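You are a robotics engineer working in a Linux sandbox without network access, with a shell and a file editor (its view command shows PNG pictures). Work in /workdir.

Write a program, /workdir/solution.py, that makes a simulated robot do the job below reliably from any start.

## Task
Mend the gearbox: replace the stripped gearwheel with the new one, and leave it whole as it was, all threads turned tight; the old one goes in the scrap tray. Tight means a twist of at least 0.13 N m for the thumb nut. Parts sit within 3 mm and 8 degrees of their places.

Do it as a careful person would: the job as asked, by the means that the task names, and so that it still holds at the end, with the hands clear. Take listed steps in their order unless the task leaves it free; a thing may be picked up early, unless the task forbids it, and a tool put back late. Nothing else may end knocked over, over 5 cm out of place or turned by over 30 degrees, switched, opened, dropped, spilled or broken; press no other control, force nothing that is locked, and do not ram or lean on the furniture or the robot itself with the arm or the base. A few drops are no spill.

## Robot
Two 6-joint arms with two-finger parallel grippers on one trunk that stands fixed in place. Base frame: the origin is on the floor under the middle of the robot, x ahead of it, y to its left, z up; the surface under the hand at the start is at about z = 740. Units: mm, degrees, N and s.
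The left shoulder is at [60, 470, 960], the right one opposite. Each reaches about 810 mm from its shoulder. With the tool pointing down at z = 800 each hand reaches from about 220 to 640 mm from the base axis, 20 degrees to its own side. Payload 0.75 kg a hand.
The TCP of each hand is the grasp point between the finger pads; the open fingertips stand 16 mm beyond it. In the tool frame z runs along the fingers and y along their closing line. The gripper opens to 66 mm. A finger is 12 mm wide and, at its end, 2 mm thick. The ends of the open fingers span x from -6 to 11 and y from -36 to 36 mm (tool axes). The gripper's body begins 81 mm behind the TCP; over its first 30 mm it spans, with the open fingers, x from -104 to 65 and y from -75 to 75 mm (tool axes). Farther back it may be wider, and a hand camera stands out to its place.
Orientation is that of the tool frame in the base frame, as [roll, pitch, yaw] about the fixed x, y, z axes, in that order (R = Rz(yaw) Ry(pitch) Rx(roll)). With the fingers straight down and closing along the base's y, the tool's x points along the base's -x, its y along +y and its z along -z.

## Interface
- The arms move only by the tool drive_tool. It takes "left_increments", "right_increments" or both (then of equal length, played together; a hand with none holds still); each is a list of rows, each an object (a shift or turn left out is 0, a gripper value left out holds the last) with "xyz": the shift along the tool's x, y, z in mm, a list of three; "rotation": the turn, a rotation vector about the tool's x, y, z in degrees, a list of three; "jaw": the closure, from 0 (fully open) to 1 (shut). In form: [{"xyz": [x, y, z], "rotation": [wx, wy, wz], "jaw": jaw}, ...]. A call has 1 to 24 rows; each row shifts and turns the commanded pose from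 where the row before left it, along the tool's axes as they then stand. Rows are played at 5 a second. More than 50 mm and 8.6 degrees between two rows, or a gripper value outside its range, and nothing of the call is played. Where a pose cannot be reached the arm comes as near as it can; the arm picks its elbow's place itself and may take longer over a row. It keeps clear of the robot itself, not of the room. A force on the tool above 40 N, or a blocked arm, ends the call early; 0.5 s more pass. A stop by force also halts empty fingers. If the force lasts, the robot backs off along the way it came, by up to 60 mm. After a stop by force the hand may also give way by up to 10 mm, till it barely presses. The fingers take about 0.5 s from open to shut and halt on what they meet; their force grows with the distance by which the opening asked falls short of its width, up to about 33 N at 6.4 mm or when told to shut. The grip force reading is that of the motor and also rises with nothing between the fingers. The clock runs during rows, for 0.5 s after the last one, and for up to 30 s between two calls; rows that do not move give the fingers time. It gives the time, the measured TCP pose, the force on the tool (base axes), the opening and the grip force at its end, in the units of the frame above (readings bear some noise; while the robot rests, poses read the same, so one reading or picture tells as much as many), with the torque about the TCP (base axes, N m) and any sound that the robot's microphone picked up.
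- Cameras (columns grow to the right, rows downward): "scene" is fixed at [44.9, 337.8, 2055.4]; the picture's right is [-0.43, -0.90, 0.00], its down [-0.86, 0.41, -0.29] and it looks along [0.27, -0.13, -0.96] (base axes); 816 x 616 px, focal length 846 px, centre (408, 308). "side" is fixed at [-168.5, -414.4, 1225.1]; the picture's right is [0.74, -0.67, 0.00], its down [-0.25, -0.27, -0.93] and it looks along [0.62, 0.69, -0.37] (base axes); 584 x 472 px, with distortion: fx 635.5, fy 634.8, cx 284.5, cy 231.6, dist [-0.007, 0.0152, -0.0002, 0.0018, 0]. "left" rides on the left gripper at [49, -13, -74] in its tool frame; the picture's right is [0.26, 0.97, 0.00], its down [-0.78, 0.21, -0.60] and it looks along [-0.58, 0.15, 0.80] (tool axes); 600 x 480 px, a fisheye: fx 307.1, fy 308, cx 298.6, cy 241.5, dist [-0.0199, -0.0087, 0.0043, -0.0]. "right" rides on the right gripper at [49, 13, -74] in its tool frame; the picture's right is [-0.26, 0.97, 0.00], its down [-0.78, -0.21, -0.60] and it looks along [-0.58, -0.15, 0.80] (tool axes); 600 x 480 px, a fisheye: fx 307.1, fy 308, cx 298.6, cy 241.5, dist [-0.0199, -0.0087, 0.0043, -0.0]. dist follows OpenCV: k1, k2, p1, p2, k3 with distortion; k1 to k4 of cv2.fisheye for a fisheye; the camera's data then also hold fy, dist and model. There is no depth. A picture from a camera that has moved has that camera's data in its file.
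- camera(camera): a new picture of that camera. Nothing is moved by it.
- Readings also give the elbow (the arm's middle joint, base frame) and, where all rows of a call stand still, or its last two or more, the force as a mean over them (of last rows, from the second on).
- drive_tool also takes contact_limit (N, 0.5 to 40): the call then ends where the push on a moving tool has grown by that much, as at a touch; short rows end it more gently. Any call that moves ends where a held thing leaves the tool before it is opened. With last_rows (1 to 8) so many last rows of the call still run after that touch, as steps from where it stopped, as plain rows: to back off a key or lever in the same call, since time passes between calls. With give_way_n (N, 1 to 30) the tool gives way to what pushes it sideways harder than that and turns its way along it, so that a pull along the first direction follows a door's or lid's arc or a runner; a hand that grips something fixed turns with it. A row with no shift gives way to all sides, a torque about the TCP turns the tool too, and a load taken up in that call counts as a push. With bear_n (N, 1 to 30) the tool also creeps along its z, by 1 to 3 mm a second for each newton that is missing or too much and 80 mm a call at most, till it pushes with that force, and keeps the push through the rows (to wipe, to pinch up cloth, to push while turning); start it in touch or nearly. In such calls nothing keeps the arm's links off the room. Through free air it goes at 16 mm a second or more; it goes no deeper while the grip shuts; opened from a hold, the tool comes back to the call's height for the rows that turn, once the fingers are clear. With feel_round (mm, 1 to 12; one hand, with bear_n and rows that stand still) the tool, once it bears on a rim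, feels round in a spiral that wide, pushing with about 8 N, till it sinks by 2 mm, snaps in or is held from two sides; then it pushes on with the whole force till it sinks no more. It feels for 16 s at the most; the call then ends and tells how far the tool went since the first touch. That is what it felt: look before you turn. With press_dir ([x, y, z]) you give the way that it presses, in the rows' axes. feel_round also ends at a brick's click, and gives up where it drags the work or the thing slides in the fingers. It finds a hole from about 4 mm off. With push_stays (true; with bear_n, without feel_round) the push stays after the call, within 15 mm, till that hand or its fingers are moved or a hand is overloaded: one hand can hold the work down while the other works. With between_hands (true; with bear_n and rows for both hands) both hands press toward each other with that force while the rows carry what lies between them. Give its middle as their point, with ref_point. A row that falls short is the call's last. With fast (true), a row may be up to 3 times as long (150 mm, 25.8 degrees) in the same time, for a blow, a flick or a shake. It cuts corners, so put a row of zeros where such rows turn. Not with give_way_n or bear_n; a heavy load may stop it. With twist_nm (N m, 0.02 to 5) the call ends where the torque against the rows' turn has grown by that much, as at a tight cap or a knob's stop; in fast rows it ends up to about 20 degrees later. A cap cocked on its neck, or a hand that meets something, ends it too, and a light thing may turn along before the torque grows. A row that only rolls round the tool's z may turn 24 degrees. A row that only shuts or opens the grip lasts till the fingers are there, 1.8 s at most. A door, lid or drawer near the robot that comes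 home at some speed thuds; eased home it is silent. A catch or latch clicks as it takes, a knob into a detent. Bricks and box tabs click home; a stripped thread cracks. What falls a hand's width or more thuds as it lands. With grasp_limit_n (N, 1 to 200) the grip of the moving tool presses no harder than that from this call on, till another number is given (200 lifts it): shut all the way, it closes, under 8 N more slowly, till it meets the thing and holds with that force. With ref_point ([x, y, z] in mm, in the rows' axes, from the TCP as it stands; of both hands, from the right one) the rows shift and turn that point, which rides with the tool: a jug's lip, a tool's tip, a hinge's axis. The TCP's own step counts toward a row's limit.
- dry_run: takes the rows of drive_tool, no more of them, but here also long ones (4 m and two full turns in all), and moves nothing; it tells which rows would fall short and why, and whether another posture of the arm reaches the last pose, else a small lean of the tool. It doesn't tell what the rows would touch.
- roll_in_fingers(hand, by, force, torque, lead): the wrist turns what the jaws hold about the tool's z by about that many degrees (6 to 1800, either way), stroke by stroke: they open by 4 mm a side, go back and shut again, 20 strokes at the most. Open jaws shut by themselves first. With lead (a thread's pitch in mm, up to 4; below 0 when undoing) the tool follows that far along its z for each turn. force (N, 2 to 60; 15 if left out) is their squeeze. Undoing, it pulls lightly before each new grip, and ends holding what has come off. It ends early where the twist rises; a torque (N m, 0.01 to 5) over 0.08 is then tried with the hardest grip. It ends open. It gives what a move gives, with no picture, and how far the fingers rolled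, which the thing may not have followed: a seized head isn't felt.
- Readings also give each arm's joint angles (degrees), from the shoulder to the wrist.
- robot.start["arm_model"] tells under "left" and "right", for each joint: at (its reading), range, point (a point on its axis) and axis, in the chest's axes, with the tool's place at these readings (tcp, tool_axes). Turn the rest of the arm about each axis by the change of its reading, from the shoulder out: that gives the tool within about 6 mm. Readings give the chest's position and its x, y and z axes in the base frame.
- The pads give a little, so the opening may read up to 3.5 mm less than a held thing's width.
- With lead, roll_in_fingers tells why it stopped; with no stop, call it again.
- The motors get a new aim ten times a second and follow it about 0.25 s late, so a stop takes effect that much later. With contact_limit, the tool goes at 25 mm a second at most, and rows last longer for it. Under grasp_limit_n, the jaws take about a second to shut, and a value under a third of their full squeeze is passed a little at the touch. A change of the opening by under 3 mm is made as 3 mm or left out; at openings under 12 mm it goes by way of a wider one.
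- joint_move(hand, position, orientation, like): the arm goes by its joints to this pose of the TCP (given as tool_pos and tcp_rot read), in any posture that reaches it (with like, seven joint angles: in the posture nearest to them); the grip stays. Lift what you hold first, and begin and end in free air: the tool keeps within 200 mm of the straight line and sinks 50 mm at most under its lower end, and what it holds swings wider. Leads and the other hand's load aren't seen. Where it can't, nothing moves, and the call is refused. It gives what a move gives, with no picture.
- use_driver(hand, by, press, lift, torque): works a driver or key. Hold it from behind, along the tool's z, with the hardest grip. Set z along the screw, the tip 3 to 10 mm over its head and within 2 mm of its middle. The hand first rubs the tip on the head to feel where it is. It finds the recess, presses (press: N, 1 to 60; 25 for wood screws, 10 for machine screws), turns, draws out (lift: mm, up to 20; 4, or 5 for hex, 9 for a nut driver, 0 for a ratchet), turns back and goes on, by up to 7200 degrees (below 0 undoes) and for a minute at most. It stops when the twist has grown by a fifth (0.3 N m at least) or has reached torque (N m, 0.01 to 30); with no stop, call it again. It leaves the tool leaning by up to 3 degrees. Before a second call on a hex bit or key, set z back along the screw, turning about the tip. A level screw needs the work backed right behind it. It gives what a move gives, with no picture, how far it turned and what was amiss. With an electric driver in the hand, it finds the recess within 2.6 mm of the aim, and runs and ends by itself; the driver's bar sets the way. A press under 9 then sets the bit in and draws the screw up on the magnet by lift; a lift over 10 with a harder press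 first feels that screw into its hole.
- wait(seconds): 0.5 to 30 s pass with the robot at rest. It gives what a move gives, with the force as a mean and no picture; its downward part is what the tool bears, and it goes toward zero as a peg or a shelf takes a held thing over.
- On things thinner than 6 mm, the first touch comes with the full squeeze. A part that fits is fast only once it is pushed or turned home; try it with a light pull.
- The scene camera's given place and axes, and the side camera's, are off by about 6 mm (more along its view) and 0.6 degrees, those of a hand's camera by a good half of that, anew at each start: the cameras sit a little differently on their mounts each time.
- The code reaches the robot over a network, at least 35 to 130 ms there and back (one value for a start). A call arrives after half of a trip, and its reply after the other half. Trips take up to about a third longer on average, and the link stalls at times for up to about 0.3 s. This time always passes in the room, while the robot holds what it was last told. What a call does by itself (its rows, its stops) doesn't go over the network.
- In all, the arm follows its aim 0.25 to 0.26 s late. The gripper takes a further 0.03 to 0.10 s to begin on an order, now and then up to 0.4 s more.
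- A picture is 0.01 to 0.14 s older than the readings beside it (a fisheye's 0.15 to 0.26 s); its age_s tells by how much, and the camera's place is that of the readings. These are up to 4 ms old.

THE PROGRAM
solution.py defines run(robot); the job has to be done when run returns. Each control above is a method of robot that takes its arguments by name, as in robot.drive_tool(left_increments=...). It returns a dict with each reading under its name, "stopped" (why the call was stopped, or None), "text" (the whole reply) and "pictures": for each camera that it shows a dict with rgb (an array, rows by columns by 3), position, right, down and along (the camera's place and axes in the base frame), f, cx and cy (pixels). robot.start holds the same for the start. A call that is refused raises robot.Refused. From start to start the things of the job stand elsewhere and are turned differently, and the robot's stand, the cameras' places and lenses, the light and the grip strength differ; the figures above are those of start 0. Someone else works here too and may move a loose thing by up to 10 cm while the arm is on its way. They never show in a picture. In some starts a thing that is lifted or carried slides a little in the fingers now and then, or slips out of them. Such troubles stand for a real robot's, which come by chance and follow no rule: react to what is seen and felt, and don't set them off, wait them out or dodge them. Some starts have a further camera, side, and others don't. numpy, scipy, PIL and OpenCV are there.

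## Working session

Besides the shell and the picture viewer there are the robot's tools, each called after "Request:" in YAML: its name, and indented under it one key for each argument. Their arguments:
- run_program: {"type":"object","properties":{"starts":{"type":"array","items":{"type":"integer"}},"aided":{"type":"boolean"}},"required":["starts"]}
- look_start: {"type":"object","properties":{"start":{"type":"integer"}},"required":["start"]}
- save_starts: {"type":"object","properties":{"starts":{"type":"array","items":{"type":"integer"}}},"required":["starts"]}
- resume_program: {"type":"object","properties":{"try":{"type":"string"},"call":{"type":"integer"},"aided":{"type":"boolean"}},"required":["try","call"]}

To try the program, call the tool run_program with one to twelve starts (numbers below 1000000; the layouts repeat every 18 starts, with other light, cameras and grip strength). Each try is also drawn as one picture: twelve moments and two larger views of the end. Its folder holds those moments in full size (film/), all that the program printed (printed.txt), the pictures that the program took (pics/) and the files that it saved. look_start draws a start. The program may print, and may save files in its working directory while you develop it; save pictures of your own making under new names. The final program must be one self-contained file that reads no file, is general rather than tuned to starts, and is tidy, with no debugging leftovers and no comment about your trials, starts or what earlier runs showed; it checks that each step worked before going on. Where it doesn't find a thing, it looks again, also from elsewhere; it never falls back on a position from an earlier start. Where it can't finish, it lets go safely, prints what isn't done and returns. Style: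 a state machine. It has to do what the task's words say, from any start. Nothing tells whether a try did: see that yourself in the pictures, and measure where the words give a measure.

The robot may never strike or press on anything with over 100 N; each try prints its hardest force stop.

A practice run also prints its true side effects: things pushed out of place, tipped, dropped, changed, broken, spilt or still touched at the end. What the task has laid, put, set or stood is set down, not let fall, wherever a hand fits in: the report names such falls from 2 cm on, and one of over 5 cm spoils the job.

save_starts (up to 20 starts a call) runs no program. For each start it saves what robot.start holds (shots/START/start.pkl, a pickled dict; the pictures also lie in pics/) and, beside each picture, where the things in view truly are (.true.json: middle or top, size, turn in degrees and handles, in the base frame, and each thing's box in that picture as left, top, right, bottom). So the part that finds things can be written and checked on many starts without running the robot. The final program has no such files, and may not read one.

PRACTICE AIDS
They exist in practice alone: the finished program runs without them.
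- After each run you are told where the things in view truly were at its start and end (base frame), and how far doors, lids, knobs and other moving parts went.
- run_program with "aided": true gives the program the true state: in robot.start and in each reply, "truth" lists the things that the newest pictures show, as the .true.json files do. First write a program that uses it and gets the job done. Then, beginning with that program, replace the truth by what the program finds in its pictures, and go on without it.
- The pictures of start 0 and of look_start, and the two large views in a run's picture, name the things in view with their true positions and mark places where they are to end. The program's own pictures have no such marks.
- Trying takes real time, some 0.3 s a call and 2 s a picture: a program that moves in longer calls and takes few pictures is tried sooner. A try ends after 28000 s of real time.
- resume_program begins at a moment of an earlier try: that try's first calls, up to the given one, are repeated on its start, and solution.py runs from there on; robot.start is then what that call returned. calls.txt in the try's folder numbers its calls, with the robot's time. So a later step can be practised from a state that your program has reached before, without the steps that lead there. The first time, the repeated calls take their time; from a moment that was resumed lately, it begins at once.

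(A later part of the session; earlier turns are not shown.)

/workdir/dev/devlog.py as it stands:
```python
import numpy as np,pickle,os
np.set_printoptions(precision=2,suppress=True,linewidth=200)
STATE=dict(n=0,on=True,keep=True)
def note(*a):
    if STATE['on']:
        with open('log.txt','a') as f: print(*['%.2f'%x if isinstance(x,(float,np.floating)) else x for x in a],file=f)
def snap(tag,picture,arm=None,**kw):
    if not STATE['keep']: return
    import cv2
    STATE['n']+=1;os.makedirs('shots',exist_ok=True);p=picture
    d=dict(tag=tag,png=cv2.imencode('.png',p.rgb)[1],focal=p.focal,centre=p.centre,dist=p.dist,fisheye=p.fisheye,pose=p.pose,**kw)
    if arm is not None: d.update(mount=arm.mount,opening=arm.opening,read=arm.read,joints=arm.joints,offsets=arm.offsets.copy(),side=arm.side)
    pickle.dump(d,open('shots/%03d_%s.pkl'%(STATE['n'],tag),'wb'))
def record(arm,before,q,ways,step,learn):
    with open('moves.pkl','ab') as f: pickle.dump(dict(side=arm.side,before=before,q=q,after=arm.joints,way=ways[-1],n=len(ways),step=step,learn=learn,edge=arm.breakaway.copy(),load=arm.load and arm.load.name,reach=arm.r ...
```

```bash
cd /workdir/dev; cat p1_geom.py p2_vision.py
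```

```text
import cv2
import numpy as np
from scipy.spatial.transform import Rotation

from devlog import note, snap, record
# ------------------------------------------------------------------ geometry


def frame(R=None, p=(0, 0, 0)):
    M = np.eye(4)
    if R is not None:
        M[:3, :3] = R
    M[:3, 3] = p
    return M


def turn(v):
    """Rotation matrix of a rotation vector in degrees."""
    return cv2.Rodrigues(np.radians(np.asarray(v, float)))[0]


def turn_of(R):
    return Rotation.from_matrix(R).as_rotvec(degrees=True)


def rot_z(angle):
    return turn((0, 0, angle))


def shift(x=0.0, y=0.0, z=0.0):
    return frame(p=(x, y, z))


def twist(x):
    return frame(turn(x[3:]), x[:3])


def inv(M):
    return frame(M[:3, :3].T, -M[:3, :3].T @ M[:3, 3])


def apply(M, P):
    return np.asarray(P, float) @ M[:3, :3].T + M[:3, 3]


def gap(A, B):
    """Shift and turn, in base axes, that lead from pose A to pose B."""
    return np.r_[B[:3, 3] - A[:3, 3], turn_of(B[:3, :3] @ A[:3, :3].T)]


def moved(M, d):
    return frame(turn(d[3:]) @ M[:3, :3], M[:3, 3] + d[:3])


def raised(M, height):
    return shift(z=height) @ M


def norm(v):
    return float(np.linalg.norm(v))


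def unit(v):
    return np.asarray(v, float) / max(norm(v), 1e-9)


def wrap(angle, period=360.0):
    return (angle + period / 2) % period - period / 2


def heading(v):
    return float(np.degrees(np.arctan2(v[1], v[0])))


def tilt_of(M):
    return float(np.degrees(np.arccos(min(1.0, abs(M[2, 2])))))


def pointing_down(yaw):
    """Fingers straight down; at yaw 0 they close along y and the camera is on the robot's side."""
    return rot_z(yaw) @ np.diag([-1.0, 1.0, -1.0])


def yaw_of(tool):
    return heading(tool[:3, 1]) - 90


def levelled(M, height=None):
    return frame(rot_z(heading(M[:3, 0])), (M[0, 3], M[1, 3], M[2, 3] if height is None else height))
from p1_geom import *
# ------------------------------------------------------------------ pictures


class Picture:
    """One camera image with its lens model; `pose` is the camera in the frame of the caller."""

    def __init__(self, data):
        self.rgb = np.ascontiguousarray(data["rgb"])
        self.height, self.width = self.rgb.shape[:2]
        self.focal = np.array([data["f"], data.get("fy", data["f"])], float)
        self.centre = np.array([data["cx"], data["cy"]], float)
        self.fisheye = data.get("model") == "fisheye"
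        self.dist = np.asarray(data["dist"], float) if "dist" in data else np.zeros(5)
        u, _, v = np.linalg.svd(np.stack([data["right"], data["down"], data["along"]], 1))
        self.pose = frame(u @ v, data["position"])
        self.soft = cv2.GaussianBlur(np.sqrt(self.rgb.astype(np.float32) / 255), (0, 0), 0.7)
        self.blocked = np.zeros((self.height, self.width), bool)
        if self.fisheye:
            rows, cols = np.mgrid[:self.height, :self.width]
            self.blocked = np.hypot(cols - self.centre[0], rows - self.centre[1]) > 1.03 * self.focal[0]
        self._edge_maps = None

    def pixels(self, X):
        """Pixels of points given in the camera's frame."""
        k = self.dist
        if self.fisheye:
            r = np.hypot(X[..., 0], X[..., 1]) + 1e-9
            t = np.arctan2(r, X[..., 2])
            t2 = np.minimum(t * t, 2.5)
            xy = X[..., :2] * (t * (1 + t2 * (k[0] + t2 * (k[1] + t2 * (k[2] + t2 * k[3])))) / r)[..., None]
        else:
            z = np.maximum(X[..., 2], 1.0)
            x, y = X[..., 0] / z, X[..., 1] / z
            r2 = np.minimum(x * x + y * y, 1.0)
            s = 1 + r2 * (k[0] + r2 * (k[1] + r2 * k[4]))
            xy = np.stack([x * s + 2 * k[2] * x * y + k[3] * (r2 + 2 * x * x),
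                           y * s + k[2] * (r2 + 2 * y * y) + 2 * k[3] * x * y], -1)
        return xy * self.focal + self.centre

    def project(self, P):
        return self.pixels(apply(inv(self.pose), P))

    def inside(self, u, margin=3):
        return (u[..., 0] > margin) & (u[..., 0] < self.width - 1 - margin) \
            & (u[..., 1] > margin) & (u[..., 1] < self.height - 1 - margin)

    def shows(self, u):
        ok = self.inside(u)
        ok[ok] = ~self.blocked[u[ok][:, 1].astype(int), u[ok][:, 0].astype(int)]
        return ok

    def edge_maps(self):
        """Softened edge strength for eight directions of the edge's normal."""
        if self._edge_maps is None:
            gx, gy = cv2.Sobel(self.soft, cv2.CV_32F, 1, 0) / 8, cv2.Sobel(self.soft, cv2.CV_32F, 0, 1) / 8
            maps = []
            for a in np.arange(8) * np.pi / 8:
                g = np.linalg.norm(gx * float(np.cos(a)) + gy * float(np.sin(a)), axis=2)
                g = cv2.GaussianBlur(cv2.dilate(np.minimum(g / 0.06, 1), np.ones((3, 3))), (0, 0), 1.2)
                g[self.blocked] = 0.25
                maps.append(g)
            self._edge_maps = np.array(maps)
        return self._edge_maps


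def nearest_edges(image, u, normal, reach, tooth=0.0):
    """Distance along each normal to the likeliest edge, and that edge's strength.

    A toothed edge is averaged over one tooth (its width in pixels), which leaves the pitch circle.
    """
    width = np.maximum(tooth, np.full(len(u), 3.0))[:, None, None]
    steps = np.arange(-reach - 0.5, reach + 0.51, 0.5)
    along = (normal[:, ::-1] * (1, -1))[:, None] * width
    across = normal[:, None] * np.where(width > 3, 0.38 * width, 0.5)
    centres = u[:, None] + steps[None, :, None] * normal[:, None]
    contrast = 0
    for side in (-0.4, -0.2, 0.0, 0.2, 0.4):
        for sign in (1, -1):
            q = (centres + side * along + sign * across).astype(np.float32)
            contrast = contrast + sign / 5 * cv2.remap(image, q[..., 0], q[..., 1], cv2.INTER_LINEAR,
                                                       borderMode=cv2.BORDER_REPLICATE)
    g = np.linalg.norm(contrast.reshape(len(u), len(steps), -1), axis=2) / np.where(width[:, 0] > 3, 2, 1)
    peak = (g[:, 1:-1] >= g[:, 2:]) & (g[:, 1:-1] > g[:, :-2])
    merit = np.where(peak, np.sqrt(g[:, 1:-1]) * np.exp(-0.5 * (steps[1:-1] / (0.7 * reach)) ** 2), 0)
    k, i = merit.argmax(1) + 1, np.arange(len(u))
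    a, b, c = g[i, k - 1], g[i, k], g[i, k + 1]
    found = merit.max(1) > 0
    distance = steps[k] + 0.25 * (a - c) / np.minimum(a - 2 * b + c, -1e-9)
    return np.where(found, distance, 0), np.where(found, b, 0)


# ------------------------------------------------------------------ solids and their outlines


def line_points(a, b, weight, count):
    """Rows of point, tangent, weight and tooth pitch along a straight edge."""
    t = (np.arange(count) + 0.5) / count
    return np.c_[a + t[:, None] * (b - a), np.tile([*unit(b - a), weight, 0], (count, 1))]


class Solid:
    """An upright box (half = two half sides) or cylinder (half = radius).

    Four weights tell how well its edges show: the top's outline, the top's crease toward the eye, the foot
    and the upright outline. With all of them 0 it only hides things.
    """

    def __init__(self, x, y, z0, z1, half, weights=(1.0, 0.5, 1.0, 1.0), tooth=0.0):
        self.at = np.array([x, y, 0.0])
        self.z0, self.z1, self.half, self.weights = z0, z1, half, weights
        self.round = np.isscalar(half)
        if self.round:
            a = np.linspace(0, 2 * np.pi, int(np.clip(4 * half, 12, 56)), endpoint=False)
            self.rim = np.c_[half * np.cos(a), half * np.sin(a), 0 * a, -np.sin(a), np.cos(a), 0 * a, 0 * a, 0 * a + tooth]
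        else:
            corners = np.array([(1, 1, 0), (-1, 1, 0), (-1, -1, 0), (1, -1, 0)]) * (*half, 0)
            self.rim = np.vstack([line_points(a, b, 1.0, int(np.clip(norm(b - a) / 2, 6, 36)))
                                  for a, b in zip(corners, np.roll(corners, -1, 0))])
        self.rim[:, :3] += self.at

    def outline(self, eye):
        """Rows of point, tangent and weight of the edges that face the eye."""
        top, crease, foot, upright = self.weights
        facing = np.cross(eye - self.rim[:, :3], self.rim[:, 3:6])[:, 2] > 0
        upper, lower = self.rim.copy(), self.rim[facing]
        upper[:, 2], upper[:, 6] = self.z1, np.where(facing & (self.z1 > self.z0), crease, top)
        lower[:, 2], lower[:, 6] = self.z0, foot * (self.z1 > self.z0)
        parts = [upper, lower]
        e = (eye - self.at)[:2]
        if self.round:
            turns = np.arctan2(e[1], e[0]) + np.array([1, -1]) * np.arccos(min(1.0, self.half / max(norm(e), 1e-6)))
            feet = self.half * np.c_[np.cos(turns), np.sin(turns)] if facing.any() else []
        else:
            feet = [c for c in np.array([(1, 1), (-1, 1), (-1, -1), (1, -1)]) * self.half
                    if ((e - c) * c > 0).sum() == 1]
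        for x, y in feet if self.z1 - self.z0 > 4 else []:
            parts.append(line_points(self.at + (x, y, self.z0), self.at + (x, y, self.z1), upright,
                                     int((self.z1 - self.z0) / 2)))
        rows = np.vstack(parts)
        return rows[rows[:, 6] > 0]

    def distance(self, P):
        """How far points lie beside or above it."""
        d = P[:, :2] - self.at[:2]
        beside = np.linalg.norm(d, axis=1) - self.half if self.round else (np.abs(d) - self.half).max(1)
        return np.maximum(beside, P[:, 2] - self.z1)

    def hides(self, eye, P, skin=0.4):
        if self.z1 - self.z0 <= 2 * skin:
            return np.zeros(len(P), bool)
        D = P - eye
        D = np.where(np.abs(D) < 1e-9, 1e-9, D)
        e = eye - self.at
        a, b = (self.z0 + skin - e[2]) / D[:, 2], (self.z1 - skin - e[2]) / D[:, 2]
        enter, leave = np.minimum(a, b), np.maximum(a, b)
        if self.round:
            aa, bb = (D[:, :2] ** 2).sum(1), D[:, :2] @ e[:2]
            root = bb * bb - aa * (e[:2] @ e[:2] - (self.half - skin) ** 2)
            span = np.sqrt(np.maximum(root, 0))
            enter = np.maximum(enter, (-bb - span) / aa)
            leave = np.where(root > 0, np.minimum(leave, (-bb + span) / aa), -1)
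        else:
            for i in (0, 1):
                a, b = (skin - self.half[i] - e[i]) / D[:, i], (self.half[i] - skin - e[i]) / D[:, i]
                enter, leave = np.maximum(enter, np.minimum(a, b)), np.minimum(leave, np.maximum(a, b))
        return (enter < leave) & (enter < 1) & (leave > 0)


def seen_outline(picture, solids, pose, others=()):
    """The outline points of a body that neither it nor the other (solids, pose) bodies hide."""
    eye = (inv(pose) @ picture.pose)[:3, 3]
    rows = np.vstack([solid.outline(eye) for solid in solids])
    keep = np.ones(len(rows), bool)
    for body, place, skin in [(solids, pose, 0.4)] + [(s, p, -1.0) for s, p in others]:
        there = inv(place) @ pose
        P, e = apply(there, rows[:, :3]), apply(there, eye)
        for solid in body:
            keep &= ~solid.hides(e, P, skin)
    return rows[keep]


def outline_pixels(picture, rows, pose):
    M = inv(picture.pose) @ pose
    u = picture.pixels(apply(M, rows[:, :3]))
    t = picture.pixels(apply(M, rows[:, :3] + 0.2 * rows[:, 3:6])) - u
    length = np.linalg.norm(t, axis=1) + 1e-12
    return u, t[:, ::-1] * (1, -1) / length[:, None], rows[:, 7] * length / 0.2


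def edge_jacobian(picture, rows, pose, u, normal):
    M = inv(picture.pose) @ pose
    return np.stack([((picture.pixels(apply(M @ twist(e * 0.01), rows[:, :3])) - u) * normal).sum(1) / 0.01
                     for e in np.eye(6)], 1)


def refine(picture, solids, pose, prior, spread, others=(), reaches=(7, 5, 3.5, 2.5, 2, 2)):
    """Pulls a body's outline onto the picture's edges. Gives its pose and the share that matches.

    `spread` (mm and degrees, in the body's axes) tells how far it may plausibly lie from `prior`.
    """
    hold = np.diag(1 / np.asarray(spread, float) ** 2)
    score = 0.0
    for reach in reaches:
        rows = seen_outline(picture, solids, pose, others)
        u, normal, tooth = outline_pixels(picture, rows, pose)
        ok = picture.shows(u)
        if ok.sum() < 12:
            return pose, 0.0
        rows, u, normal = rows[ok], u[ok], normal[ok]
        distance, strength = nearest_edges(picture.soft, u, normal, reach, tooth[ok])
        trust = rows[:, 6] * np.clip(strength / 0.04, 0, 1)
        J = edge_jacobian(picture, rows, pose, u, normal)
        back = inv(pose) @ prior
        back = np.r_[back[:3, 3], turn_of(back[:3, :3])]
        x = np.zeros(6)
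        for _ in range(6):
            w = trust / (1 + ((distance - J @ x) / (0.25 * reach)) ** 2)
            x = np.linalg.solve(J.T @ (w[:, None] * J) + hold, J.T @ (w * distance) + hold @ back)
        pose = pose @ twist(x)
        score = (trust * np.exp(-0.5 * ((distance - J @ x) / 0.8) ** 2)).sum() / (rows[:, 6].sum() + 3)
    return pose, float(score)


def slide(picture, solids, pose, radius, others=()):
    """Shifts a body across the view, by up to `radius` pixels, to where its outline meets most edges."""
    rows = seen_outline(picture, solids, pose, others)
    u, normal, _ = outline_pixels(picture, rows, pose)
    ok = picture.inside(u)
    if ok.sum() < 12:
        return 0.0, pose
    rows, u, normal = rows[ok], u[ok], normal[ok]
    maps = np.pad(picture.edge_maps(), ((0, 0), (radius, radius), (radius, radius)), constant_values=0.25)
    bins = np.round(np.arctan2(normal[:, 1], normal[:, 0]) / np.pi * 8).astype(int) % 8
    votes = np.zeros((2 * radius + 1, 2 * radius + 1), np.float32)
    for (x, y), k, w in zip(np.round(u).astype(int), bins, rows[:, 6]):
        votes += w * maps[k, y:y + 2 * radius + 1, x:x + 2 * radius + 1]
    row, col = np.unravel_index(votes.argmax(), votes.shape)
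    X = apply(inv(picture.pose) @ pose, rows[:, :3])
    J = np.stack([(picture.pixels(X @ turn(e * 0.01).T) - u).ravel() / 0.01 for e in np.eye(3)], 1)
    swing = np.linalg.lstsq(J, np.tile((col - radius, row - radius), len(u)), rcond=None)[0]
    return votes.max() / rows[:, 6].sum(), picture.pose @ frame(turn(swing)) @ inv(picture.pose) @ pose


def locate(picture, solids, guess, spread, others=(), radius=0, yaws=(0,), heights=(0,), tries=3):
    """Best fit near a guess; with a radius, a coarse search comes first."""
    starts = []
    if radius:
        starts = [slide(picture, solids, guess @ frame(rot_z(yaw), (0, 0, dz)), radius, others)
                  for yaw in yaws for dz in heights]
        starts = [pose for _, pose in sorted(starts, key=lambda s: -s[0])[:tries]]
    fits = [refine(picture, solids, start, guess, spread, others) for start in [guess] + starts]
    return max(fits, key=lambda fit: fit[1])


# ------------------------------------------------------------------ fingers

# Silhouette edges of a finger in tool axes, y counted outward from its gripping face:
# the tip, the edge away from the camera and the outer ridge.
FINGER_EDGES = np.array([[(6.3, 0.3, 16.4), (-1.2, 0.3, 16.0)],
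                         [(-2.8, 0.5, 13.9), (-20.8, 5.3, -35.9)],
                         [(8.0, 2.6, 14.0), (16.0, 19.3, -24.7)]])
FINGER_SHAPE = np.array([(-30, 8, -62), (-2.1, 0.2, 16), (7.6, 1.2, 16.4), (16, 19, -24), (21, 26, -36),
                         (18, 46, -50), (0, 70, -75), (-30, 40, -70)], float)


def on_finger(points, side, opening):
    return np.asarray(points, float) * (1, side, 1) + (0, side * opening / 2, 0)


def finger_outline(opening):
    return np.vstack([line_points(*on_finger(edge, side, opening), 1.0, count)
                      for side in (-1, 1) for edge, count in zip(FINGER_EDGES, (10, 22, 20))])


def mask_fingers(picture, mount, opening):
    mask = np.zeros((picture.height, picture.width), np.uint8)
    for side in (-1, 1):
        corners = on_finger(FINGER_SHAPE, side, opening)
        border = np.vstack([np.linspace(a, b, 8) for a, b in zip(corners, np.roll(corners, -1, 0))])
        cv2.fillPoly(mask, [np.round(picture.pixels(apply(inv(mount), border))).astype(np.int32)], 1)
    picture.blocked = picture.blocked | (cv2.dilate(mask, np.ones((7, 7))) > 0)


def fit_mount(views, mount):
    """The hand camera's true place on its gripper, from (picture, opening) views of the fingers."""
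    shades = [np.minimum(picture.soft.max(2), 0.6) for picture, _ in views]
    outlines = [finger_outline(opening) for _, opening in views]
    grid = np.stack(np.meshgrid(*[np.arange(-10, 10.1, 1.0)] * 3), -1).reshape(-1, 1, 3)
    votes = 0
    for (picture, _), shade, rows in zip(views, shades, outlines):
        strength = np.hypot(cv2.Sobel(shade, cv2.CV_32F, 1, 0), cv2.Sobel(shade, cv2.CV_32F, 0, 1))
        strength = cv2.GaussianBlur(np.minimum(strength, 0.4), (0, 0), 1.5)
        u = picture.pixels(apply(inv(mount), rows[::2, :3] - grid)).astype(np.float32)
        votes = votes + cv2.remap(strength, u[..., 0], u[..., 1], cv2.INTER_LINEAR).sum(1)
    x = np.r_[grid[votes.argmax(), 0], 0, 0, 0]
    hold = np.diag(1 / np.array([3, 3, 3, 0.25, 0.25, 0.25]) ** 2)
    for reach in (4, 3, 2, 2):
        Js, ds, ws = [], [], []
        for (picture, _), shade, rows in zip(views, shades, outlines):
            picture.pose = moved(mount, x)
            u, normal, _ = outline_pixels(picture, rows, np.eye(4))
            distance, strength = nearest_edges(shade, u, normal, reach)
            Js.append(np.stack([((picture.pixels(apply(inv(moved(mount, x + e * 0.01)), rows[:, :3])) - u)
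                                 * normal).sum(1) / 0.01 for e in np.eye(6)], 1))
            ds.append(distance)
            ws.append(np.clip(strength / 0.05, 0, 1))
        J, distance, trust = np.vstack(Js), np.concatenate(ds), np.concatenate(ws)
        step = np.zeros(6)
        for _ in range(5):
            w = trust / (1 + ((distance - J @ step) / (0.25 * reach)) ** 2)
            step = np.linalg.solve(J.T @ (w[:, None] * J) + hold, J.T @ (w * distance) - hold @ x)
        x = x + step
    return moved(mount, x), float(np.mean(trust * (np.abs(distance - J @ step) < 1)))
```

```bash
cd /workdir/dev; cat p3_arm.py p4_parts.py
```

```text
from p2_vision import *
import itertools
# ------------------------------------------------------------------ arms

JOINTS = [0, 1, 3, 4, 5, 6]
ROLL_RANGE = 174.0
ROLL_RUN_UP = 1.5  # the roll sticks too hard for smaller steps, so it backs off first
FULL_OPENING = 66.0
EASY_SPAN = 575.0  # from shoulder to wrist; an arm that is stretched farther steers badly
# Degrees by which a joint's command must lead it before it moves down (first row) or up (second row).
BREAKAWAY = np.array([[-0.11, -1.85, -0.8, -0.17, -0.17, -0.15],
                      [0.11, -0.35, -0.25, 0.17, 0.17, 0.15]])
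LANDING_SCATTER = np.array([0.07, 0.17, 0.17, 0.1, 0.14, 0.1])
OFFSET_SPREAD = np.array([0.3, 0.5, 0.5, 2.0, 2.0, 0.1])
TOLERANCE = np.array([0.6, 0.6, 1.4, 0.8, 0.8])


class Trouble(Exception):
    """A step has not worked. `go_back` names an earlier one that has to be done again."""

    def __init__(self, message, go_back=None):
        super().__init__(message)
        self.go_back = go_back


def row_step(row):
    return frame(turn(row.get("rotation", (0, 0, 0))), row.get("xyz", (0, 0, 0)))


def rows_through(aim, poses):
    """The fewest rows of drive_tool that lead from an aim through some poses, rounded as the robot rounds them."""
    rows = []
    for pose in poses:
        start, d = aim, gap(aim, pose)
        count = int(max(norm(d[:3]) / 48, norm(d[3:]) / 8.4)) + 1
        for k in range(1, count + 1):
            step = inv(aim) @ moved(start, d * k / count)
            rows.append({"xyz": step[:3, 3].round(1).tolist(), "rotation": turn_of(step[:3, :3]).round(2).tolist()})
            aim = aim @ row_step(rows[-1])
    return rows


def jaw_for(opening):
    return float(np.clip(1 - opening / FULL_OPENING, 0, 1))


def designed_mount(side):
    """The hand camera in its tool's frame."""
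    mirror = 1 if side == "left" else -1
    along, right = unit((-0.5765, 0.153 * mirror, 0.8025)), np.array((0.2565 * mirror, 0.9665, 0))
    right = unit(right - along * (right @ along))
    return frame(np.stack([right, np.cross(along, right), along], 1), (48.3, -12.85 * mirror, -74.05))


class Arm:
    """One arm. Its joints are soft and stick, so it is steered joint by joint around their friction."""

    def __init__(self, robot, side):
        self.robot, self.side = robot, side
        model = robot.start["arm_model"][side]
        chest = np.array(robot.start["chest position"], float)
        self.zero = np.array(model["at"], float)[JOINTS]
        self.points = np.array(model["point"], float)[JOINTS] + chest
        self.axes = np.array([unit(a) for a in np.array(model["axis"], float)[JOINTS]])
        self.tool = frame(Rotation.from_matrix(np.array(model["tool_axes"]).T).as_matrix(), chest + model["tcp"])
        self.shoulder = self.points[1]
        self.hand_length = (self.tool[:3, 3] - self.points[4]) @ self.tool[:3, 2]
        self.mount = designed_mount(side)
        self.breakaway = BREAKAWAY.copy()
        self.offsets = np.zeros(6)
        self.load = None
        self.take(robot.start)
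        self.aim = self.read

    def take(self, reply):
        key = self.side + "_"
        self.reply = reply
        self.read = frame(Rotation.from_euler("xyz", reply[key + "tcp_rot"], degrees=True).as_matrix(),
                          reply[key + "tool_pos"])
        self.joints = self.solve(self.read, np.array(reply[key + "joint angles"], float)[JOINTS])
        self.opening = float(reply[key + "gripper_width"])
        self.torque = float(np.array(reply[key + "moment"]) @ -self.read[:3, 2])

    def forward(self, q):
        """The tool's pose at these joint angles, and its Jacobian."""
        M, axes, points = np.eye(4), [], []
        for axis, point, angle in zip(self.axes, self.points, q - self.zero):
            axes.append(M[:3, :3] @ axis)
            points.append(apply(M, point))
            R = turn(axis * angle)
            M = M @ frame(R, point - R @ point)
        M = M @ self.tool
        axes = np.array(axes)
        return M, np.vstack([np.radians(np.cross(axes, M[:3, 3] - np.array(points))).T, axes.T])

    def solve(self, goal, q):
        q = np.array(q, float)
        for _ in range(40):
            M, J = self.forward(q)
            d = gap(M, goal)
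            if np.abs(d).max() < 0.01:
                break
            step = np.linalg.solve(J.T @ J + 0.003 * np.eye(6), J.T @ d)
            q += step * min(1.0, 15 / np.abs(step).max())
            q[2] = max(q[2], 6.0)
        return q

    def posture(self, goal):
        """Joint readings for a true pose of the tool."""
        q = self.solve(goal, self.joints + self.offsets) - self.offsets
        q[5] = np.clip(wrap(q[5]), -ROLL_RANGE, ROLL_RANGE)
        return q

    @property
    def pose(self):
        """Where the tool truly is, as far as the pictures have told."""
        return self.forward(self.joints + self.offsets)[0]

    def correct(self, seen):
        """Sets the joints' offsets so that the tool has the height and the lean at which it was seen."""
        for _ in range(3):
            M, J = self.forward(self.joints + self.offsets)
            K = J[2:5] * OFFSET_SPREAD
            self.offsets += OFFSET_SPREAD * (K.T @ np.linalg.solve(K @ K.T, gap(M, seen)[2:5]))

    def reach(self, point):
        return norm((np.asarray(point) - self.shoulder)[:2])

    def bearing(self, point):
        return heading(np.asarray(point) - self.shoulder)

    def span(self, pose):
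        return norm(apply(pose, (0, 0, -self.hand_length)) - self.shoulder)

    def sync(self):
        """Gives the arm a fresh command where it stands, so that its aim is known."""
        aim = self.command(self.joints, 0)
        position, angles = aim[:3, 3].round(1), Rotation.from_matrix(aim[:3, :3]).as_euler("xyz", degrees=True).round(1)
        self.aim = frame(Rotation.from_euler("xyz", angles, degrees=True).as_matrix(), position)
        self.take(self.robot.joint_move(hand=self.side, position=position.tolist(), orientation=angles.tolist(),
                                        like=np.insert(self.joints, 2, 0.0).tolist()))

    def drive(self, rows, **options):
        for first in range(0, len(rows), 24):
            part = rows[first:first + 24]
            self.take(self.robot.drive_tool(**{self.side + "_increments": part}, **options))
            for row in part:
                self.aim = self.aim @ row_step(row)
            stopped = self.reply["stopped"]
            if stopped:
                self.sync()
                raise Trouble(f"the {self.side} arm was stopped: {stopped}")

    def command(self, q, way):
        """The aim that holds the joints at q, each about to move down (way -1), up (1) or neither (0)."""
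        lead = self.breakaway.mean(0) + way * np.diff(self.breakaway, axis=0)[0] / 2
        lead[1] *= max(0.5, self.reach(self.forward(q)[0][:3, 3]) / 500)
        return self.forward(q + lead)[0]

    def path(self, q, step):
        """Joint angles along the straight way to posture q."""
        A, B = self.read, self.forward(q)[0]
        change = q - self.joints
        roll = (change[5] - change[0]) * self.axes[0, 2]
        swing = turn_of(B[:3, :3] @ (A[:3, :3] @ rot_z(roll)).T)
        way = B[:3, 3] - A[:3, 3]
        count = int(max(1, np.ceil(norm(way) / step), np.ceil((abs(roll) + norm(swing)) / 7)))
        postures = [self.joints]
        for t in np.arange(1, count) / count:
            postures.append(self.solve(frame(turn(swing * t) @ A[:3, :3] @ rot_z(roll * t), A[:3, 3] + way * t),
                                       postures[-1]))
        return postures + [q]

    def go(self, q, step=30.0, opening=None, learn=True, run_up=False):
        """Leads each joint past its friction to q, then eases the command so that nothing creeps."""
        before = self.joints
        postures = self.path(q, step)
        ways = np.clip(np.diff(postures, axis=0) / 0.02, -1, 1)
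        aims = [self.command(p, way) for p, way in zip(postures[1:], ways)]
        if len(ways) > 1:
            aims.insert(0, self.command(before, ways[0]))
        if run_up and 0.02 < abs(q[5] - before[5]) < ROLL_RUN_UP:
            aims.insert(0, self.command(before - ROLL_RUN_UP * np.sign(q - before) * (0, 0, 0, 0, 0, 1), 0))
        aims += [aims[-1], aims[-1], self.command(q, 0)]
        rows = rows_through(self.aim, aims)
        if opening is not None:
            rows[0]["jaw"] = jaw_for(opening)
        self.drive(rows)
        record(self, before, q, ways, step, learn)  # dev
        if learn and np.abs(q - before)[:5].max() < 4:
            for j in np.flatnonzero(np.abs(ways[-1][:5]) == 1):
                self.breakaway[int(ways[-1][j] > 0), j] += np.clip(0.35 * (q - self.joints)[j], -0.15, 0.15)

    def move(self, goal, **options):
        self.go(self.posture(goal), **options)

    def settle(self, goal, loose=1.0, tries=6, drift=(0, 0, 0), yaw=3.0):
        """Trims the pose with as few joints as will do, since every joint that moves lands a little off.

        Before a dip, `drift` is the dip's sideways shift for each mm of height: an error along it does no harm.
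        """
        weigh = np.eye(6)
        weigh[:2, 2] = -np.asarray(drift)[:2]
        weigh /= np.append(TOLERANCE, yaw)[:, None]
        for attempt in range(tries + 1):
            d = weigh @ gap(self.pose, goal)
            if max(norm(d[:2]) / loose, abs(d[2]) / max(loose, 1), norm(d[3:5]) / 1.5, abs(d[5])) < 1.2:
                return True
            if attempt == tries:
                return False
            if np.abs(d).max() > 8:
                self.move(goal, step=10)
                continue
            J = weigh @ self.forward(self.joints + self.offsets)[1]
            choices = []
            for used in itertools.product((0, 1), repeat=6):
                K = J * used
                change = np.linalg.solve(K.T @ K + 0.05 * np.eye(6), K.T @ d)
                choices.append((norm(d - K @ change) ** 2 + norm(K * LANDING_SCATTER) ** 2, used, change))
            self.go(self.joints + min(choices[1:])[2], run_up=True)

    def drift(self, point):
        """How a point that rides with the tool moves for each mm that the shoulder alone raises it."""
        axis = rot_z(self.axes[0, 2] * (self.joints - self.zero)[0]) @ self.axes[1]
        way = np.cross(axis, point - self.shoulder)
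        return way / way[2]

    def dip(self, depth):
        """Lowers the tool with the shoulder alone, so that no other joint adds its scatter."""
        q = self.joints.copy()
        q[1] -= depth / self.forward(q)[1][2, 1]
        self.go(q, step=3.0, learn=False)

    def spin(self, angle, sink=0.0):
        """Rolls the tool about its own axis, clockwise as seen from the wrist.

        With `sink` at 1 the arm is on the point of sinking; with more it presses, by some 5 N for each 1 more.
        """
        count = int(np.ceil(abs(angle) / 21))
        rows = rows_through(self.aim, [self.command(self.joints, np.array((0, -sink, 0, 0, 0, 0)))]) if sink else []
        self.drive(rows + [{"rotation": [0, 0, round(angle / count, 2)]}] * count + [{}])

    def relax(self):
        self.drive(rows_through(self.aim, [self.command(self.joints, 0)]))

    def open(self, opening):
        self.drive([{"jaw": jaw_for(opening)}, {}])

    def shut(self, force):
        self.drive([{"jaw": 1.0}, {}], grasp_limit_n=force)

    def picture(self):
        picture = Picture(self.robot.camera(camera=self.side)["pictures"][self.side])
        picture.pose = self.pose @ self.mount
        mask_fingers(picture, self.mount, self.opening)
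        return picture

    def calibrate(self):
        """Measures how the camera sits on its mount, by the fingers at two openings."""
        views = []
        for opening in (30, FULL_OPENING):
            self.open(opening)
            self.drive([{}, {}])
            views.append((Picture(self.robot.camera(camera=self.side)["pictures"][self.side]), self.opening))
        self.mount, score = fit_mount(views, designed_mount(self.side))
        note("mount", self.side, score, gap(designed_mount(self.side), self.mount))
        return score
from p3_arm import *
# ------------------------------------------------------------------ the parts, in mm

TABLE_TOP, BOARD_TOP = 740.0, 749.0
STUD_X, STUD_TOP = 62.0, 101.0
PIN_X, PIN_TOP = 17.0, 83.5
GEAR_SEAT, BAR_SEAT, NUT_SEAT = 60.0, 77.0, 87.0
THREAD_LENGTH, THREAD_PITCH = 6.0, 1.0
UNSEEN = (0, 0, 0, 0)


def disc(x, y, z, radius, weight=1.0):
    return Solid(x, y, z, z, radius, (weight, 0, 0, 0))


def nut_solids(x=0.0, z=0.0):
    return [Solid(x, 0, z + 4.7, z + 13.3, 13.15, (0, 0, 0.5, 0.5)),
            disc(x, 0, z + 14, 12.35, 1.5), disc(x, 0, z + 14, 3.2, 2)]


def bar_solids(z=0.0):
    return [Solid(0, 0, z, z + 10, (72.6, 10.6), (1, 0.4, 0.6, 1))] \
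        + [disc(x, 0, z + 10, 2.55) for x in (-PIN_X, PIN_X)] + [disc(x, 0, z + 10, 3.3) for x in (-STUD_X, STUD_X)]


def gear_solids(x=0.0, z=0.0, weight=1.0):
    return [Solid(x, 0, z, z + 10.2, 24.9, (weight, 0.7 * weight, 0, 0), tooth=3.1),
            Solid(x, 0, z + 10.2, z + 16, 7.75, (0.5, 0.5, 0.5, 0)), disc(x, 0, z + 16, 2.3, 2 * weight)]


def gearbox_solids(gear, bar, nuts):
    """The gearbox about the middle of its foot, x toward the gearwheel; `nuts` maps a stud to its nut's rise."""
    solids = [Solid(0, 0, 0, 8.6, (78, 36), (1, 0.2, 1, 1)), Solid(0, 0, 46.7, 48.35, (71.57, 29.55), (1, 0.5, 0.5, 0)),
              Solid(-PIN_X, 0, 50, 58, 22.0, (0.3, 0, 0, 0), tooth=3.1), Solid(-PIN_X, 0, 58, 71, 11, UNSEEN),
              Solid(-46, 0, 50, 58, 7.1, (0.3, 0, 0, 0), tooth=3.1),
              Solid(PIN_X, 0, 48.35, GEAR_SEAT, 5.87, (1, 0.5, 0.5, 0.5))]
    solids += [disc(i * 64.6, j * 22.3, 48.35, 3.2, 0.3) for i in (1, -1) for j in (1, -1)]
    for x in (-STUD_X, STUD_X):
        solids.append(Solid(x, 0, 48.35, BAR_SEAT, 5.22, (1, 1, 1, 1)))
        if x in nuts:
            solids += nut_solids(x, NUT_SEAT + nuts[x])
        else:
            solids += [Solid(x, 0, BAR_SEAT, STUD_TOP - 0.7, 2.92, (1, 0, 0, 1)), disc(x, 0, STUD_TOP, 2.0)]
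    if gear:
        solids += gear_solids(PIN_X, GEAR_SEAT, 0.3)
    if bar:
        return solids + bar_solids(BAR_SEAT)[:3]
    for x in (-PIN_X, PIN_X):
        solids += [Solid(x, 0, GEAR_SEAT, PIN_TOP - 0.7, 2.3, (0, 0, 0, 1)), disc(x, 0, PIN_TOP, 1.47, 1.5)]
    return solids
```

```bash
cd /workdir/dev; cat p5_find.py p6_hand.py; sed -n 1,240p p7_job.py
```

```text
from p4_parts import *
from dataclasses import dataclass
# ------------------------------------------------------------------ finding things by colour and shape

BLUE, RED, YELLOW, WHITE = (-1, 0, 1), (1, -1, 0), (0, 1, -1), (0, 0, 1)


@dataclass
class Look:
    """How a thing stands out from above: its size and height, a hue (weights of log colours) and how much."""
    half: object
    top: float
    hue: tuple
    contrast: float
    cell: float
    symmetry: float = 0.0

    def probes(self):
        """Pairs of points just inside and outside the outline."""
        rim = Solid(0, 0, 0, 0, self.half).rim
        rim = rim[np.linspace(0, len(rim) - 1, 36).astype(int)]
        outward = rim[:, [4, 3, 5]] * (1, -1, 0) * np.resize((1.3, 3.0), 36)[:, None] * self.cell
        return np.stack([rim[:, :3] - outward, rim[:, :3] + outward], 1)


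BOARD_LOOK = Look((230, 120), 0, YELLOW, 0.25, 4.0, 180)
TRAY_LOOK = Look((50, 50), 20, RED, 0.4, 3.0, 90)
GEARBOX_LOOK = Look((49, 11), 87, BLUE, 0.35, 2.0, 180)
BAR_LOOK = Look((73, 11), 10, BLUE, 0.35, 2.0, 180)
NEW_GEAR_LOOK = Look(24.5, 9, WHITE, 0.3, 2.0)
OLD_GEAR_LOOK = Look(24.5, 9, YELLOW, 0.3, 2.0)
NUT_LOOK = Look(13.0, 11, YELLOW, 0.3, 1.5)


def log_colours(picture, points):
    """Log colours at points of the room; NaN where the picture does not show them."""
    u = picture.project(points).astype(np.float32)
    colours = np.log(cv2.remap(picture.soft, u[..., 0], u[..., 1], cv2.INTER_LINEAR) ** 2 + 0.03)
    colours[~picture.shows(u)] = np.nan
    return colours


def level_grid(centre, cells, cell, height):
    steps = np.arange(-cells, cells + 1) * cell
    x, y = np.meshgrid(centre[0] + steps, centre[1] + steps, indexing="ij")
    return np.stack([x, y, np.full_like(x, height)], -1)


def find_shapes(picture, look, centre, radius, floor, least=0.45):
    """(score, pose) of the places within `radius` where the thing may stand, the likeliest first."""
    probes = look.probes() / look.cell
    cells, border = int(radius / look.cell), int(np.linalg.norm(probes, axis=2).max()) + 2
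    hue = log_colours(picture, level_grid(centre, cells + border, look.cell, floor + look.top)) @ look.hue
    hue = (hue / look.contrast).astype(np.float32)
    size = 2 * cells + 1
    step = np.degrees(1.5 / border)
    yaws = np.arange(0, look.symmetry, step) if look.symmetry else np.zeros(1)
    best, best_yaw = np.zeros((size, size), np.float32), np.zeros((size, size))
    for yaw in yaws:
        score = np.zeros_like(best)
        for (i, j, _), (k, m, _) in np.round(probes @ rot_z(yaw).T).astype(int) + border:
            contrast = hue[i:i + size, j:j + size] - hue[k:k + size, m:m + size]
            score += np.clip(cv2.patchNaNs(contrast, 0.2), -0.5, 1)
        score = cv2.GaussianBlur(score / len(probes), (0, 0), 0.8)
        best_yaw[score > best] = yaw
        best = np.maximum(best, score)
    places = level_grid(centre, cells, look.cell, floor)
    peaks = (best >= cv2.dilate(best, np.ones((15, 15)))) & (best > least) \
        & (np.linalg.norm(places[..., :2] - centre[:2], axis=2) < radius)
    found = [(float(best[i, j]), frame(rot_z(best_yaw[i, j]), places[i, j])) for i, j in np.argwhere(peaks)]
    return sorted(found, key=lambda f: -f[0])


def bare_radii(picture, grid, cell):
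    """For each point of a level grid, how far around it the surface is plain."""
    colours = log_colours(picture, grid)
    unseen = np.isnan(colours[..., 0])
    usual = np.median(colours[~unseen], axis=0)
    colours[unseen] = usual
    colours = cv2.GaussianBlur(colours, (0, 0), 1.0)
    steep = np.abs(colours - cv2.GaussianBlur(colours, (0, 0), 1.5)).max(2) > 0.06
    odd = (np.ptp(colours - usual, axis=2) > 0.25) | (np.abs((colours - usual).mean(2)) > 1.0)
    plain = np.pad(~(unseen | steep | odd), 1).astype(np.uint8)
    return cv2.distanceTransform(plain, cv2.DIST_L2, 5)[1:-1, 1:-1] * cell
from p5_find import *
# ------------------------------------------------------------------ choosing a pose for the hand

PINCH = np.array([1.0, 0.0, 12.5])  # where the pads take a thing, in tool axes
LEANS = (0, 6, 12, 18, 24, 30)
# Cross sections of a finger: z, then its extent in x and, outward from the gripping face, in y.
FINGER_SECTIONS = np.array([(-81, -30, 21, 8, 42), (-50, -26, 21, 7, 35), (-24, -17, 16, 4, 19), (16, -3, 8, 0, 3)])


def hand_points(opening):
    """Points on the underside of the fingers, the gripper's body and its camera."""
    points = [(x, y, -81) for x in np.linspace(-104, 65, 14) for y in np.linspace(-75, 75, 13)]
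    points += [(x, y, -66) for x in (35, 52, 70) for y in (-35, -12, 12, 35)]
    for z in np.arange(16, -81, -6):
        x0, x1, y0, y1 = (np.interp(z, FINGER_SECTIONS[:, 0], column) for column in FINGER_SECTIONS.T[1:])
        points += [(x, side * (opening / 2 + y), z) for x in (x0, (x0 + x1) / 2, x1) for y in (y0, y1) for side in (1, -1)]
    return np.array(points, float)


def clearance(points, bodies):
    return min([solid.distance(apply(inv(pose), points)).min() for solids, pose in bodies for solid in solids],
               default=np.inf)


def leaning(yaw, lean):
    """The tool leant about its closing line, with the fingers pointing away from the camera's side."""
    return pointing_down(yaw) @ turn((0, -lean, 0))


def grasp_pose(point, yaw, lean):
    R = leaning(yaw, lean)
    return frame(R, np.asarray(point) + (0, 0, 0.1 * abs(lean)) - R @ PINCH)


def view_pose(arm, point, distance, yaw=None):
    """A pose that points at a place from a distance, leaning no more than the reach demands."""
    for lean in range(0, 45, 5):
        outward = rot_z(arm.bearing(point))
        R = outward @ turn((0, -lean, 0)) @ outward.T @ pointing_down(arm.bearing(point) if yaw is None else yaw)
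        pose = frame(R, np.asarray(point) - R[:, 2] * distance)
        if arm.span(pose) < EASY_SPAN + 10:
            break
    return pose


def carried_level(in_hand, point, yaw):
    """The tool's pose, at about this yaw, that holds its load level with the load's foot at a point."""
    tool = inv(in_hand)
    return frame(rot_z(yaw - yaw_of(tool)), point) @ tool
from p6_hand import *
from collections import Counter
from contextlib import suppress
from enum import Enum, auto
# ------------------------------------------------------------------ the cell: what is where, and handling it

TRAVEL_HEIGHT = BOARD_TOP + 150
SIDE_LIMIT = 505.0  # the hands go no farther to the side than about their own shoulders
EASY_REACH, LEANING_REACH = 548.0, 635.0
# How far a thing may lie from where it is expected: x, y, z in mm and the turns about them in degrees.
FIRST_SIGHT = (10, 10, 8, 4, 4, 5)
SEEN_BEFORE = (3, 3, 2, 1, 1, 2)
JUST_SEEN = (1, 1, 0.4, 0.2, 0.2, 0.6)
LYING = (5, 5, 4, 1.2, 1.2, 5)
IN_FINGERS = (3, 0.7, 3, 2, 2.5, 2)
GOOD_FIT = 0.55
HARDEST_GRIP = 200
TRAY_SOLIDS = [Solid(0, 0, 0, 22, (50, 50))]
TRAY_FLOOR = 4.0


@dataclass(eq=False)
class Part:
    """A part of the gearbox. It is mounted, in a hand, or lies loose at `pose`."""
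    name: str
    solids: list
    look: Look
    width: float
    pinch_height: float
    squeeze: float
    x: float = 0.0
    seat: float = 0.0
    guide_top: float = 0.0
    mounted: bool = True
    rise: float = 0.0
    turns_left: float = 0.0
    pose: object = None
    in_hand: object = None
    parking: object = None
    put_away: bool = False

    @property
    def thread(self):
        return THREAD_LENGTH if self.look is NUT_LOOK else 0.0

    def slipped_on(self):
        """Notes that it has been slid onto its pins, as far as it goes without turning."""
        self.mounted, self.rise, self.turns_left = True, self.thread, self.thread / THREAD_PITCH

    @property
    def round(self):
        return np.isscalar(self.look.half)

    @property
    def in_place(self):
        return self.mounted and self.rise < self.thread + 1.5

    @property
    def radius(self):
        return float(np.max(self.look.half))


def nut(name, x):
    return Part(name, nut_solids(), NUT_LOOK, 25.5, 7.0, 15, x, NUT_SEAT, STUD_TOP)


def gear(name, look, mounted):
    return Part(name, gear_solids(), look, 48.5, 4.5, 25, PIN_X, GEAR_SEAT, PIN_TOP, mounted)


class Cell:
    """The robot's knowledge of the workplace, and its ways of looking at things and moving them."""

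    def __init__(self, robot):
        self.robot = robot
        self.left, self.right = Arm(robot, "left"), Arm(robot, "right")
        self.nuts = [nut("left thumb nut", -STUD_X), nut("right thumb nut", STUD_X)]
        self.bar = Part("bearing bar", bar_solids(), BAR_LOOK, 21.3, 4.5, 30, 0.0, BAR_SEAT, STUD_TOP)
        self.old_gear = gear("stripped gearwheel", OLD_GEAR_LOOK, True)
        self.new_gear = gear("new gearwheel", NEW_GEAR_LOOK, False)
        self.parts = self.nuts + [self.bar, self.old_gear, self.new_gear]
        self.board = self.box = self.tray = self.parking = None

    # ---- what stands where

    def gearbox(self, without=None):
        on = [part for part in self.parts if part.mounted and part is not without]
        return gearbox_solids(self.old_gear in on or self.new_gear in on, self.bar in on,
                              {part.x: part.rise for part in self.nuts if part in on})

    def place_of(self, part):
        return self.box @ shift(part.x, 0, part.seat + part.rise) if part.mounted else part.pose

    def loose(self):
        return [part for part in self.parts if not part.mounted and part.in_hand is None and part.pose is not None]

    def awkwardness(self, arm, pose, opening, part, tray=True):
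        """A cost for a pose at which the hand takes or leaves a part: stretch, lean, twist and crowding."""
        points = apply(pose, hand_points(opening))
        bodies = [(self.gearbox(without=part), self.box)] + [(TRAY_SOLIDS, self.tray)] * tray \
            + [(other.solids[:1], other.pose) for other in self.loose() if other is not part and not other.put_away]
        across = self.board[:3, 1] * np.sign(self.board[0, 1])
        beyond_board = ((points - self.board[:3, 3]) @ across).max() - BOARD_LOOK.half[1]
        twisted = abs(wrap(yaw_of(pose) - arm.bearing(pose[:3, 3])))
        return (1.5 * max(0.0, arm.span(pose) - EASY_SPAN) + 0.6 * tilt_of(pose) + 0.03 * twisted + 99 * (twisted > 165)
                + 3 * max(0.0, 10 - clearance(points, bodies)) + 0.3 * max(0.0, beyond_board - 25))

    def yaws_for(self, arm, part, place):
        if part.round:
            return arm.bearing(place[:3, 3]) + np.arange(-150, 151, 15)
        return heading(place[:3, 0]) + np.array([0, 180])

    def choose_grasp(self, arm, part, place):
        """The cost, yaw and lean of the best grasp of a part at a place."""
        point = apply(place, (0, 0, part.pinch_height))
        choices = []
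        for lean in LEANS:
            if choices and min(choices)[0] < 0.6 * lean:
                break
            choices += [(self.awkwardness(arm, grasp_pose(point, yaw, lean), part.width + 16, part), yaw, lean)
                        for yaw in self.yaws_for(arm, part, place)]
        return min(choices)

    def choose_parking(self, part):
        """Reserves a free place on the table for a part."""
        grid, radii = self.parking
        room = radii - part.radius
        for other in self.parts:
            lying = other.pose[:3, 3] if other in self.loose() else None
            for point in (other.parking, lying):
                if other is not part and point is not None:
                    room = np.minimum(room, np.linalg.norm((grid - point)[..., :2], axis=2) - other.radius - part.radius)
        distance = np.linalg.norm((grid - self.box[:3, 3])[..., :2], axis=2)
        reach = np.linalg.norm((grid - self.left.shoulder)[..., :2], axis=2)
        merit = np.minimum(room, 32) - 0.03 * np.abs(distance - 260) - 0.1 * np.abs(reach - np.clip(reach, 280, 480))
        best = np.unravel_index(np.where(grid[..., 1] < SIDE_LIMIT, merit, -np.inf).argmax(), merit.shape)
        note("parking", part.name, grid[best], room[best])
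        if room[best] < 10:
            raise Trouble(f"there is no free place for the {part.name}")
        part.parking = grid[best]
        return part.parking

    # ---- moving

    def travel(self, arm, goal, opening=None):
        """Goes to a pose by way of a height at which the hand and its load clear everything."""
        if norm(gap(arm.pose, goal)[:2]) > 40 or abs(wrap(yaw_of(goal) - yaw_of(arm.pose))) > 30:
            if arm.pose[2, 3] < TRAVEL_HEIGHT - 12:
                arm.move(raised(arm.pose, TRAVEL_HEIGHT - arm.pose[2, 3]))
            if goal[2, 3] < TRAVEL_HEIGHT - 12:
                arm.move(raised(goal, TRAVEL_HEIGHT - goal[2, 3]), opening=opening)
        arm.move(goal, opening=opening)

    def rest(self, arm):
        home = frame(pointing_down(0), (290, arm.shoulder[1], 990))
        if norm(gap(arm.pose, home)[:3]) > 30:
            self.travel(arm, home)

    def make_way(self, arm):
        self.rest(self.right if arm is self.left else self.left)

    # ---- looking

    def scene_pictures(self):
        for camera in ("scene", "side"):
            if camera in self.robot.start["pictures"]:
                yield Picture(self.robot.camera(camera=camera)["pictures"][camera])

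    def pictures_around(self, arm, point, distance):
        """Pictures of a place from above it and then from all around."""
        for x, y in ((0, 0), (0, 100), (0, -100), (-90, 0), (80, 0)):
            aim = np.asarray(point) + (x, y, 0)
            aim[1] = np.clip(aim[1], -SIDE_LIMIT, SIDE_LIMIT)
            self.travel(arm, view_pose(arm, aim, distance))
            yield arm.picture()

    def load_of(self, arm):
        return [(arm.load.solids, arm.pose @ arm.load.in_hand)] if arm.load else []

    def accept_gearbox(self, arm, seen):
        """The gearbox stands level on the board, so what it seems to lack of that is the arm's own error."""
        before = arm.pose
        arm.correct(levelled(seen, BOARD_TOP) @ inv(seen) @ before)
        new = levelled(arm.pose @ inv(before) @ seen, BOARD_TOP)
        note("      fix", gap(before, arm.pose)[2:5], "box", gap(self.box, new)[[0, 1, 5]], "tool", apply(inv(new), arm.pose[:3, 3]))
        self.box = new

    def fix(self, arm, spread=SEEN_BEFORE, radius=10):
        """Takes a close look at the gearbox, and returns the picture."""
        picture = arm.picture()
        seen, score = locate(picture, self.gearbox(), self.box, spread, self.load_of(arm), radius)
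        snap("fix", picture, arm, G=self.box, M=seen, S=self.gearbox(), others=self.load_of(arm))
        note("   score", score)
        if score < GOOD_FIT:
            raise Trouble("the gearbox is not where it was")
        self.accept_gearbox(arm, seen)
        picture.pose = arm.pose @ arm.mount
        return picture

    def gearbox_guesses(self, picture):
        """Ever more poses at which to search: the last one, those of the blue bar, then all around."""
        yield [self.box]
        if self.bar.mounted:
            for _, pose in find_shapes(picture, GEARBOX_LOOK, self.box[:3, 3], 150, BOARD_TOP, 0.6)[:2]:
                yield [pose @ frame(rot_z(180 * (pose[:3, 0] @ self.box[:3, 0] < 0)))]
        yield [shift(x, y) @ self.box @ frame(rot_z(yaw))
               for x in range(-100, 101, 50) for y in range(-100, 101, 50) for yaw in range(-40, 41, 8)]

    def find_gearbox(self, arm):
        self.make_way(arm)
        solids = self.gearbox()
        for picture in self.pictures_around(arm, apply(self.box, (0, 0, 60)), 130):
            others = self.load_of(arm)
            for guesses in self.gearbox_guesses(picture):
                if len(guesses) > 1:
                    slid = sorted((slide(picture, solids, guess, 45, others) for guess in guesses), key=lambda s: -s[0])
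                    guesses = [levelled(pose, BOARD_TOP) for _, pose in slid[:5]]
                seen, score = max((locate(picture, solids, guess, FIRST_SIGHT, others, 50, (-4, 0, 4), (-8, 0, 8))
                                   for guess in guesses), key=lambda fit: fit[1])
                snap("findbox", picture, arm, G=self.box, M=seen, S=solids, others=others)
                note("   find box", score)
                if score > GOOD_FIT + 0.1:
                    self.accept_gearbox(arm, seen)
                    picture.pose = arm.pose @ arm.mount
                    return picture
        raise Trouble("the gearbox cannot be found")

    def floor_at(self, point):
        on_board = (np.abs(apply(inv(self.board), point)[:2]) < BOARD_LOOK.half).all()
        return BOARD_TOP if on_board else TABLE_TOP

    def spot(self, picture, part, radius):
        """The pose of a loose part that a hand's picture shows within `radius` of its last place, or None."""
        centre = part.pose[:3, 3]
        found = [pose for _, pose in find_shapes(picture, part.look, centre, radius, self.floor_at(centre), 0.6)[:6]]
        taken = [self.place_of(other)[:2, 3] for other in self.parts
                 if other is not part and other.look is part.look and other.in_hand is None]
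        for pose in sorted(found, key=lambda pose: norm(pose[:3, 3] - centre)):
            seen, score = locate(picture, part.solids, pose, (5, 5, 8, 1.2, 1.2, 5), (), 8, (0,), (-9, 0, 9))
            snap("spot", picture, None, G=pose, M=seen, S=part.solids)
```

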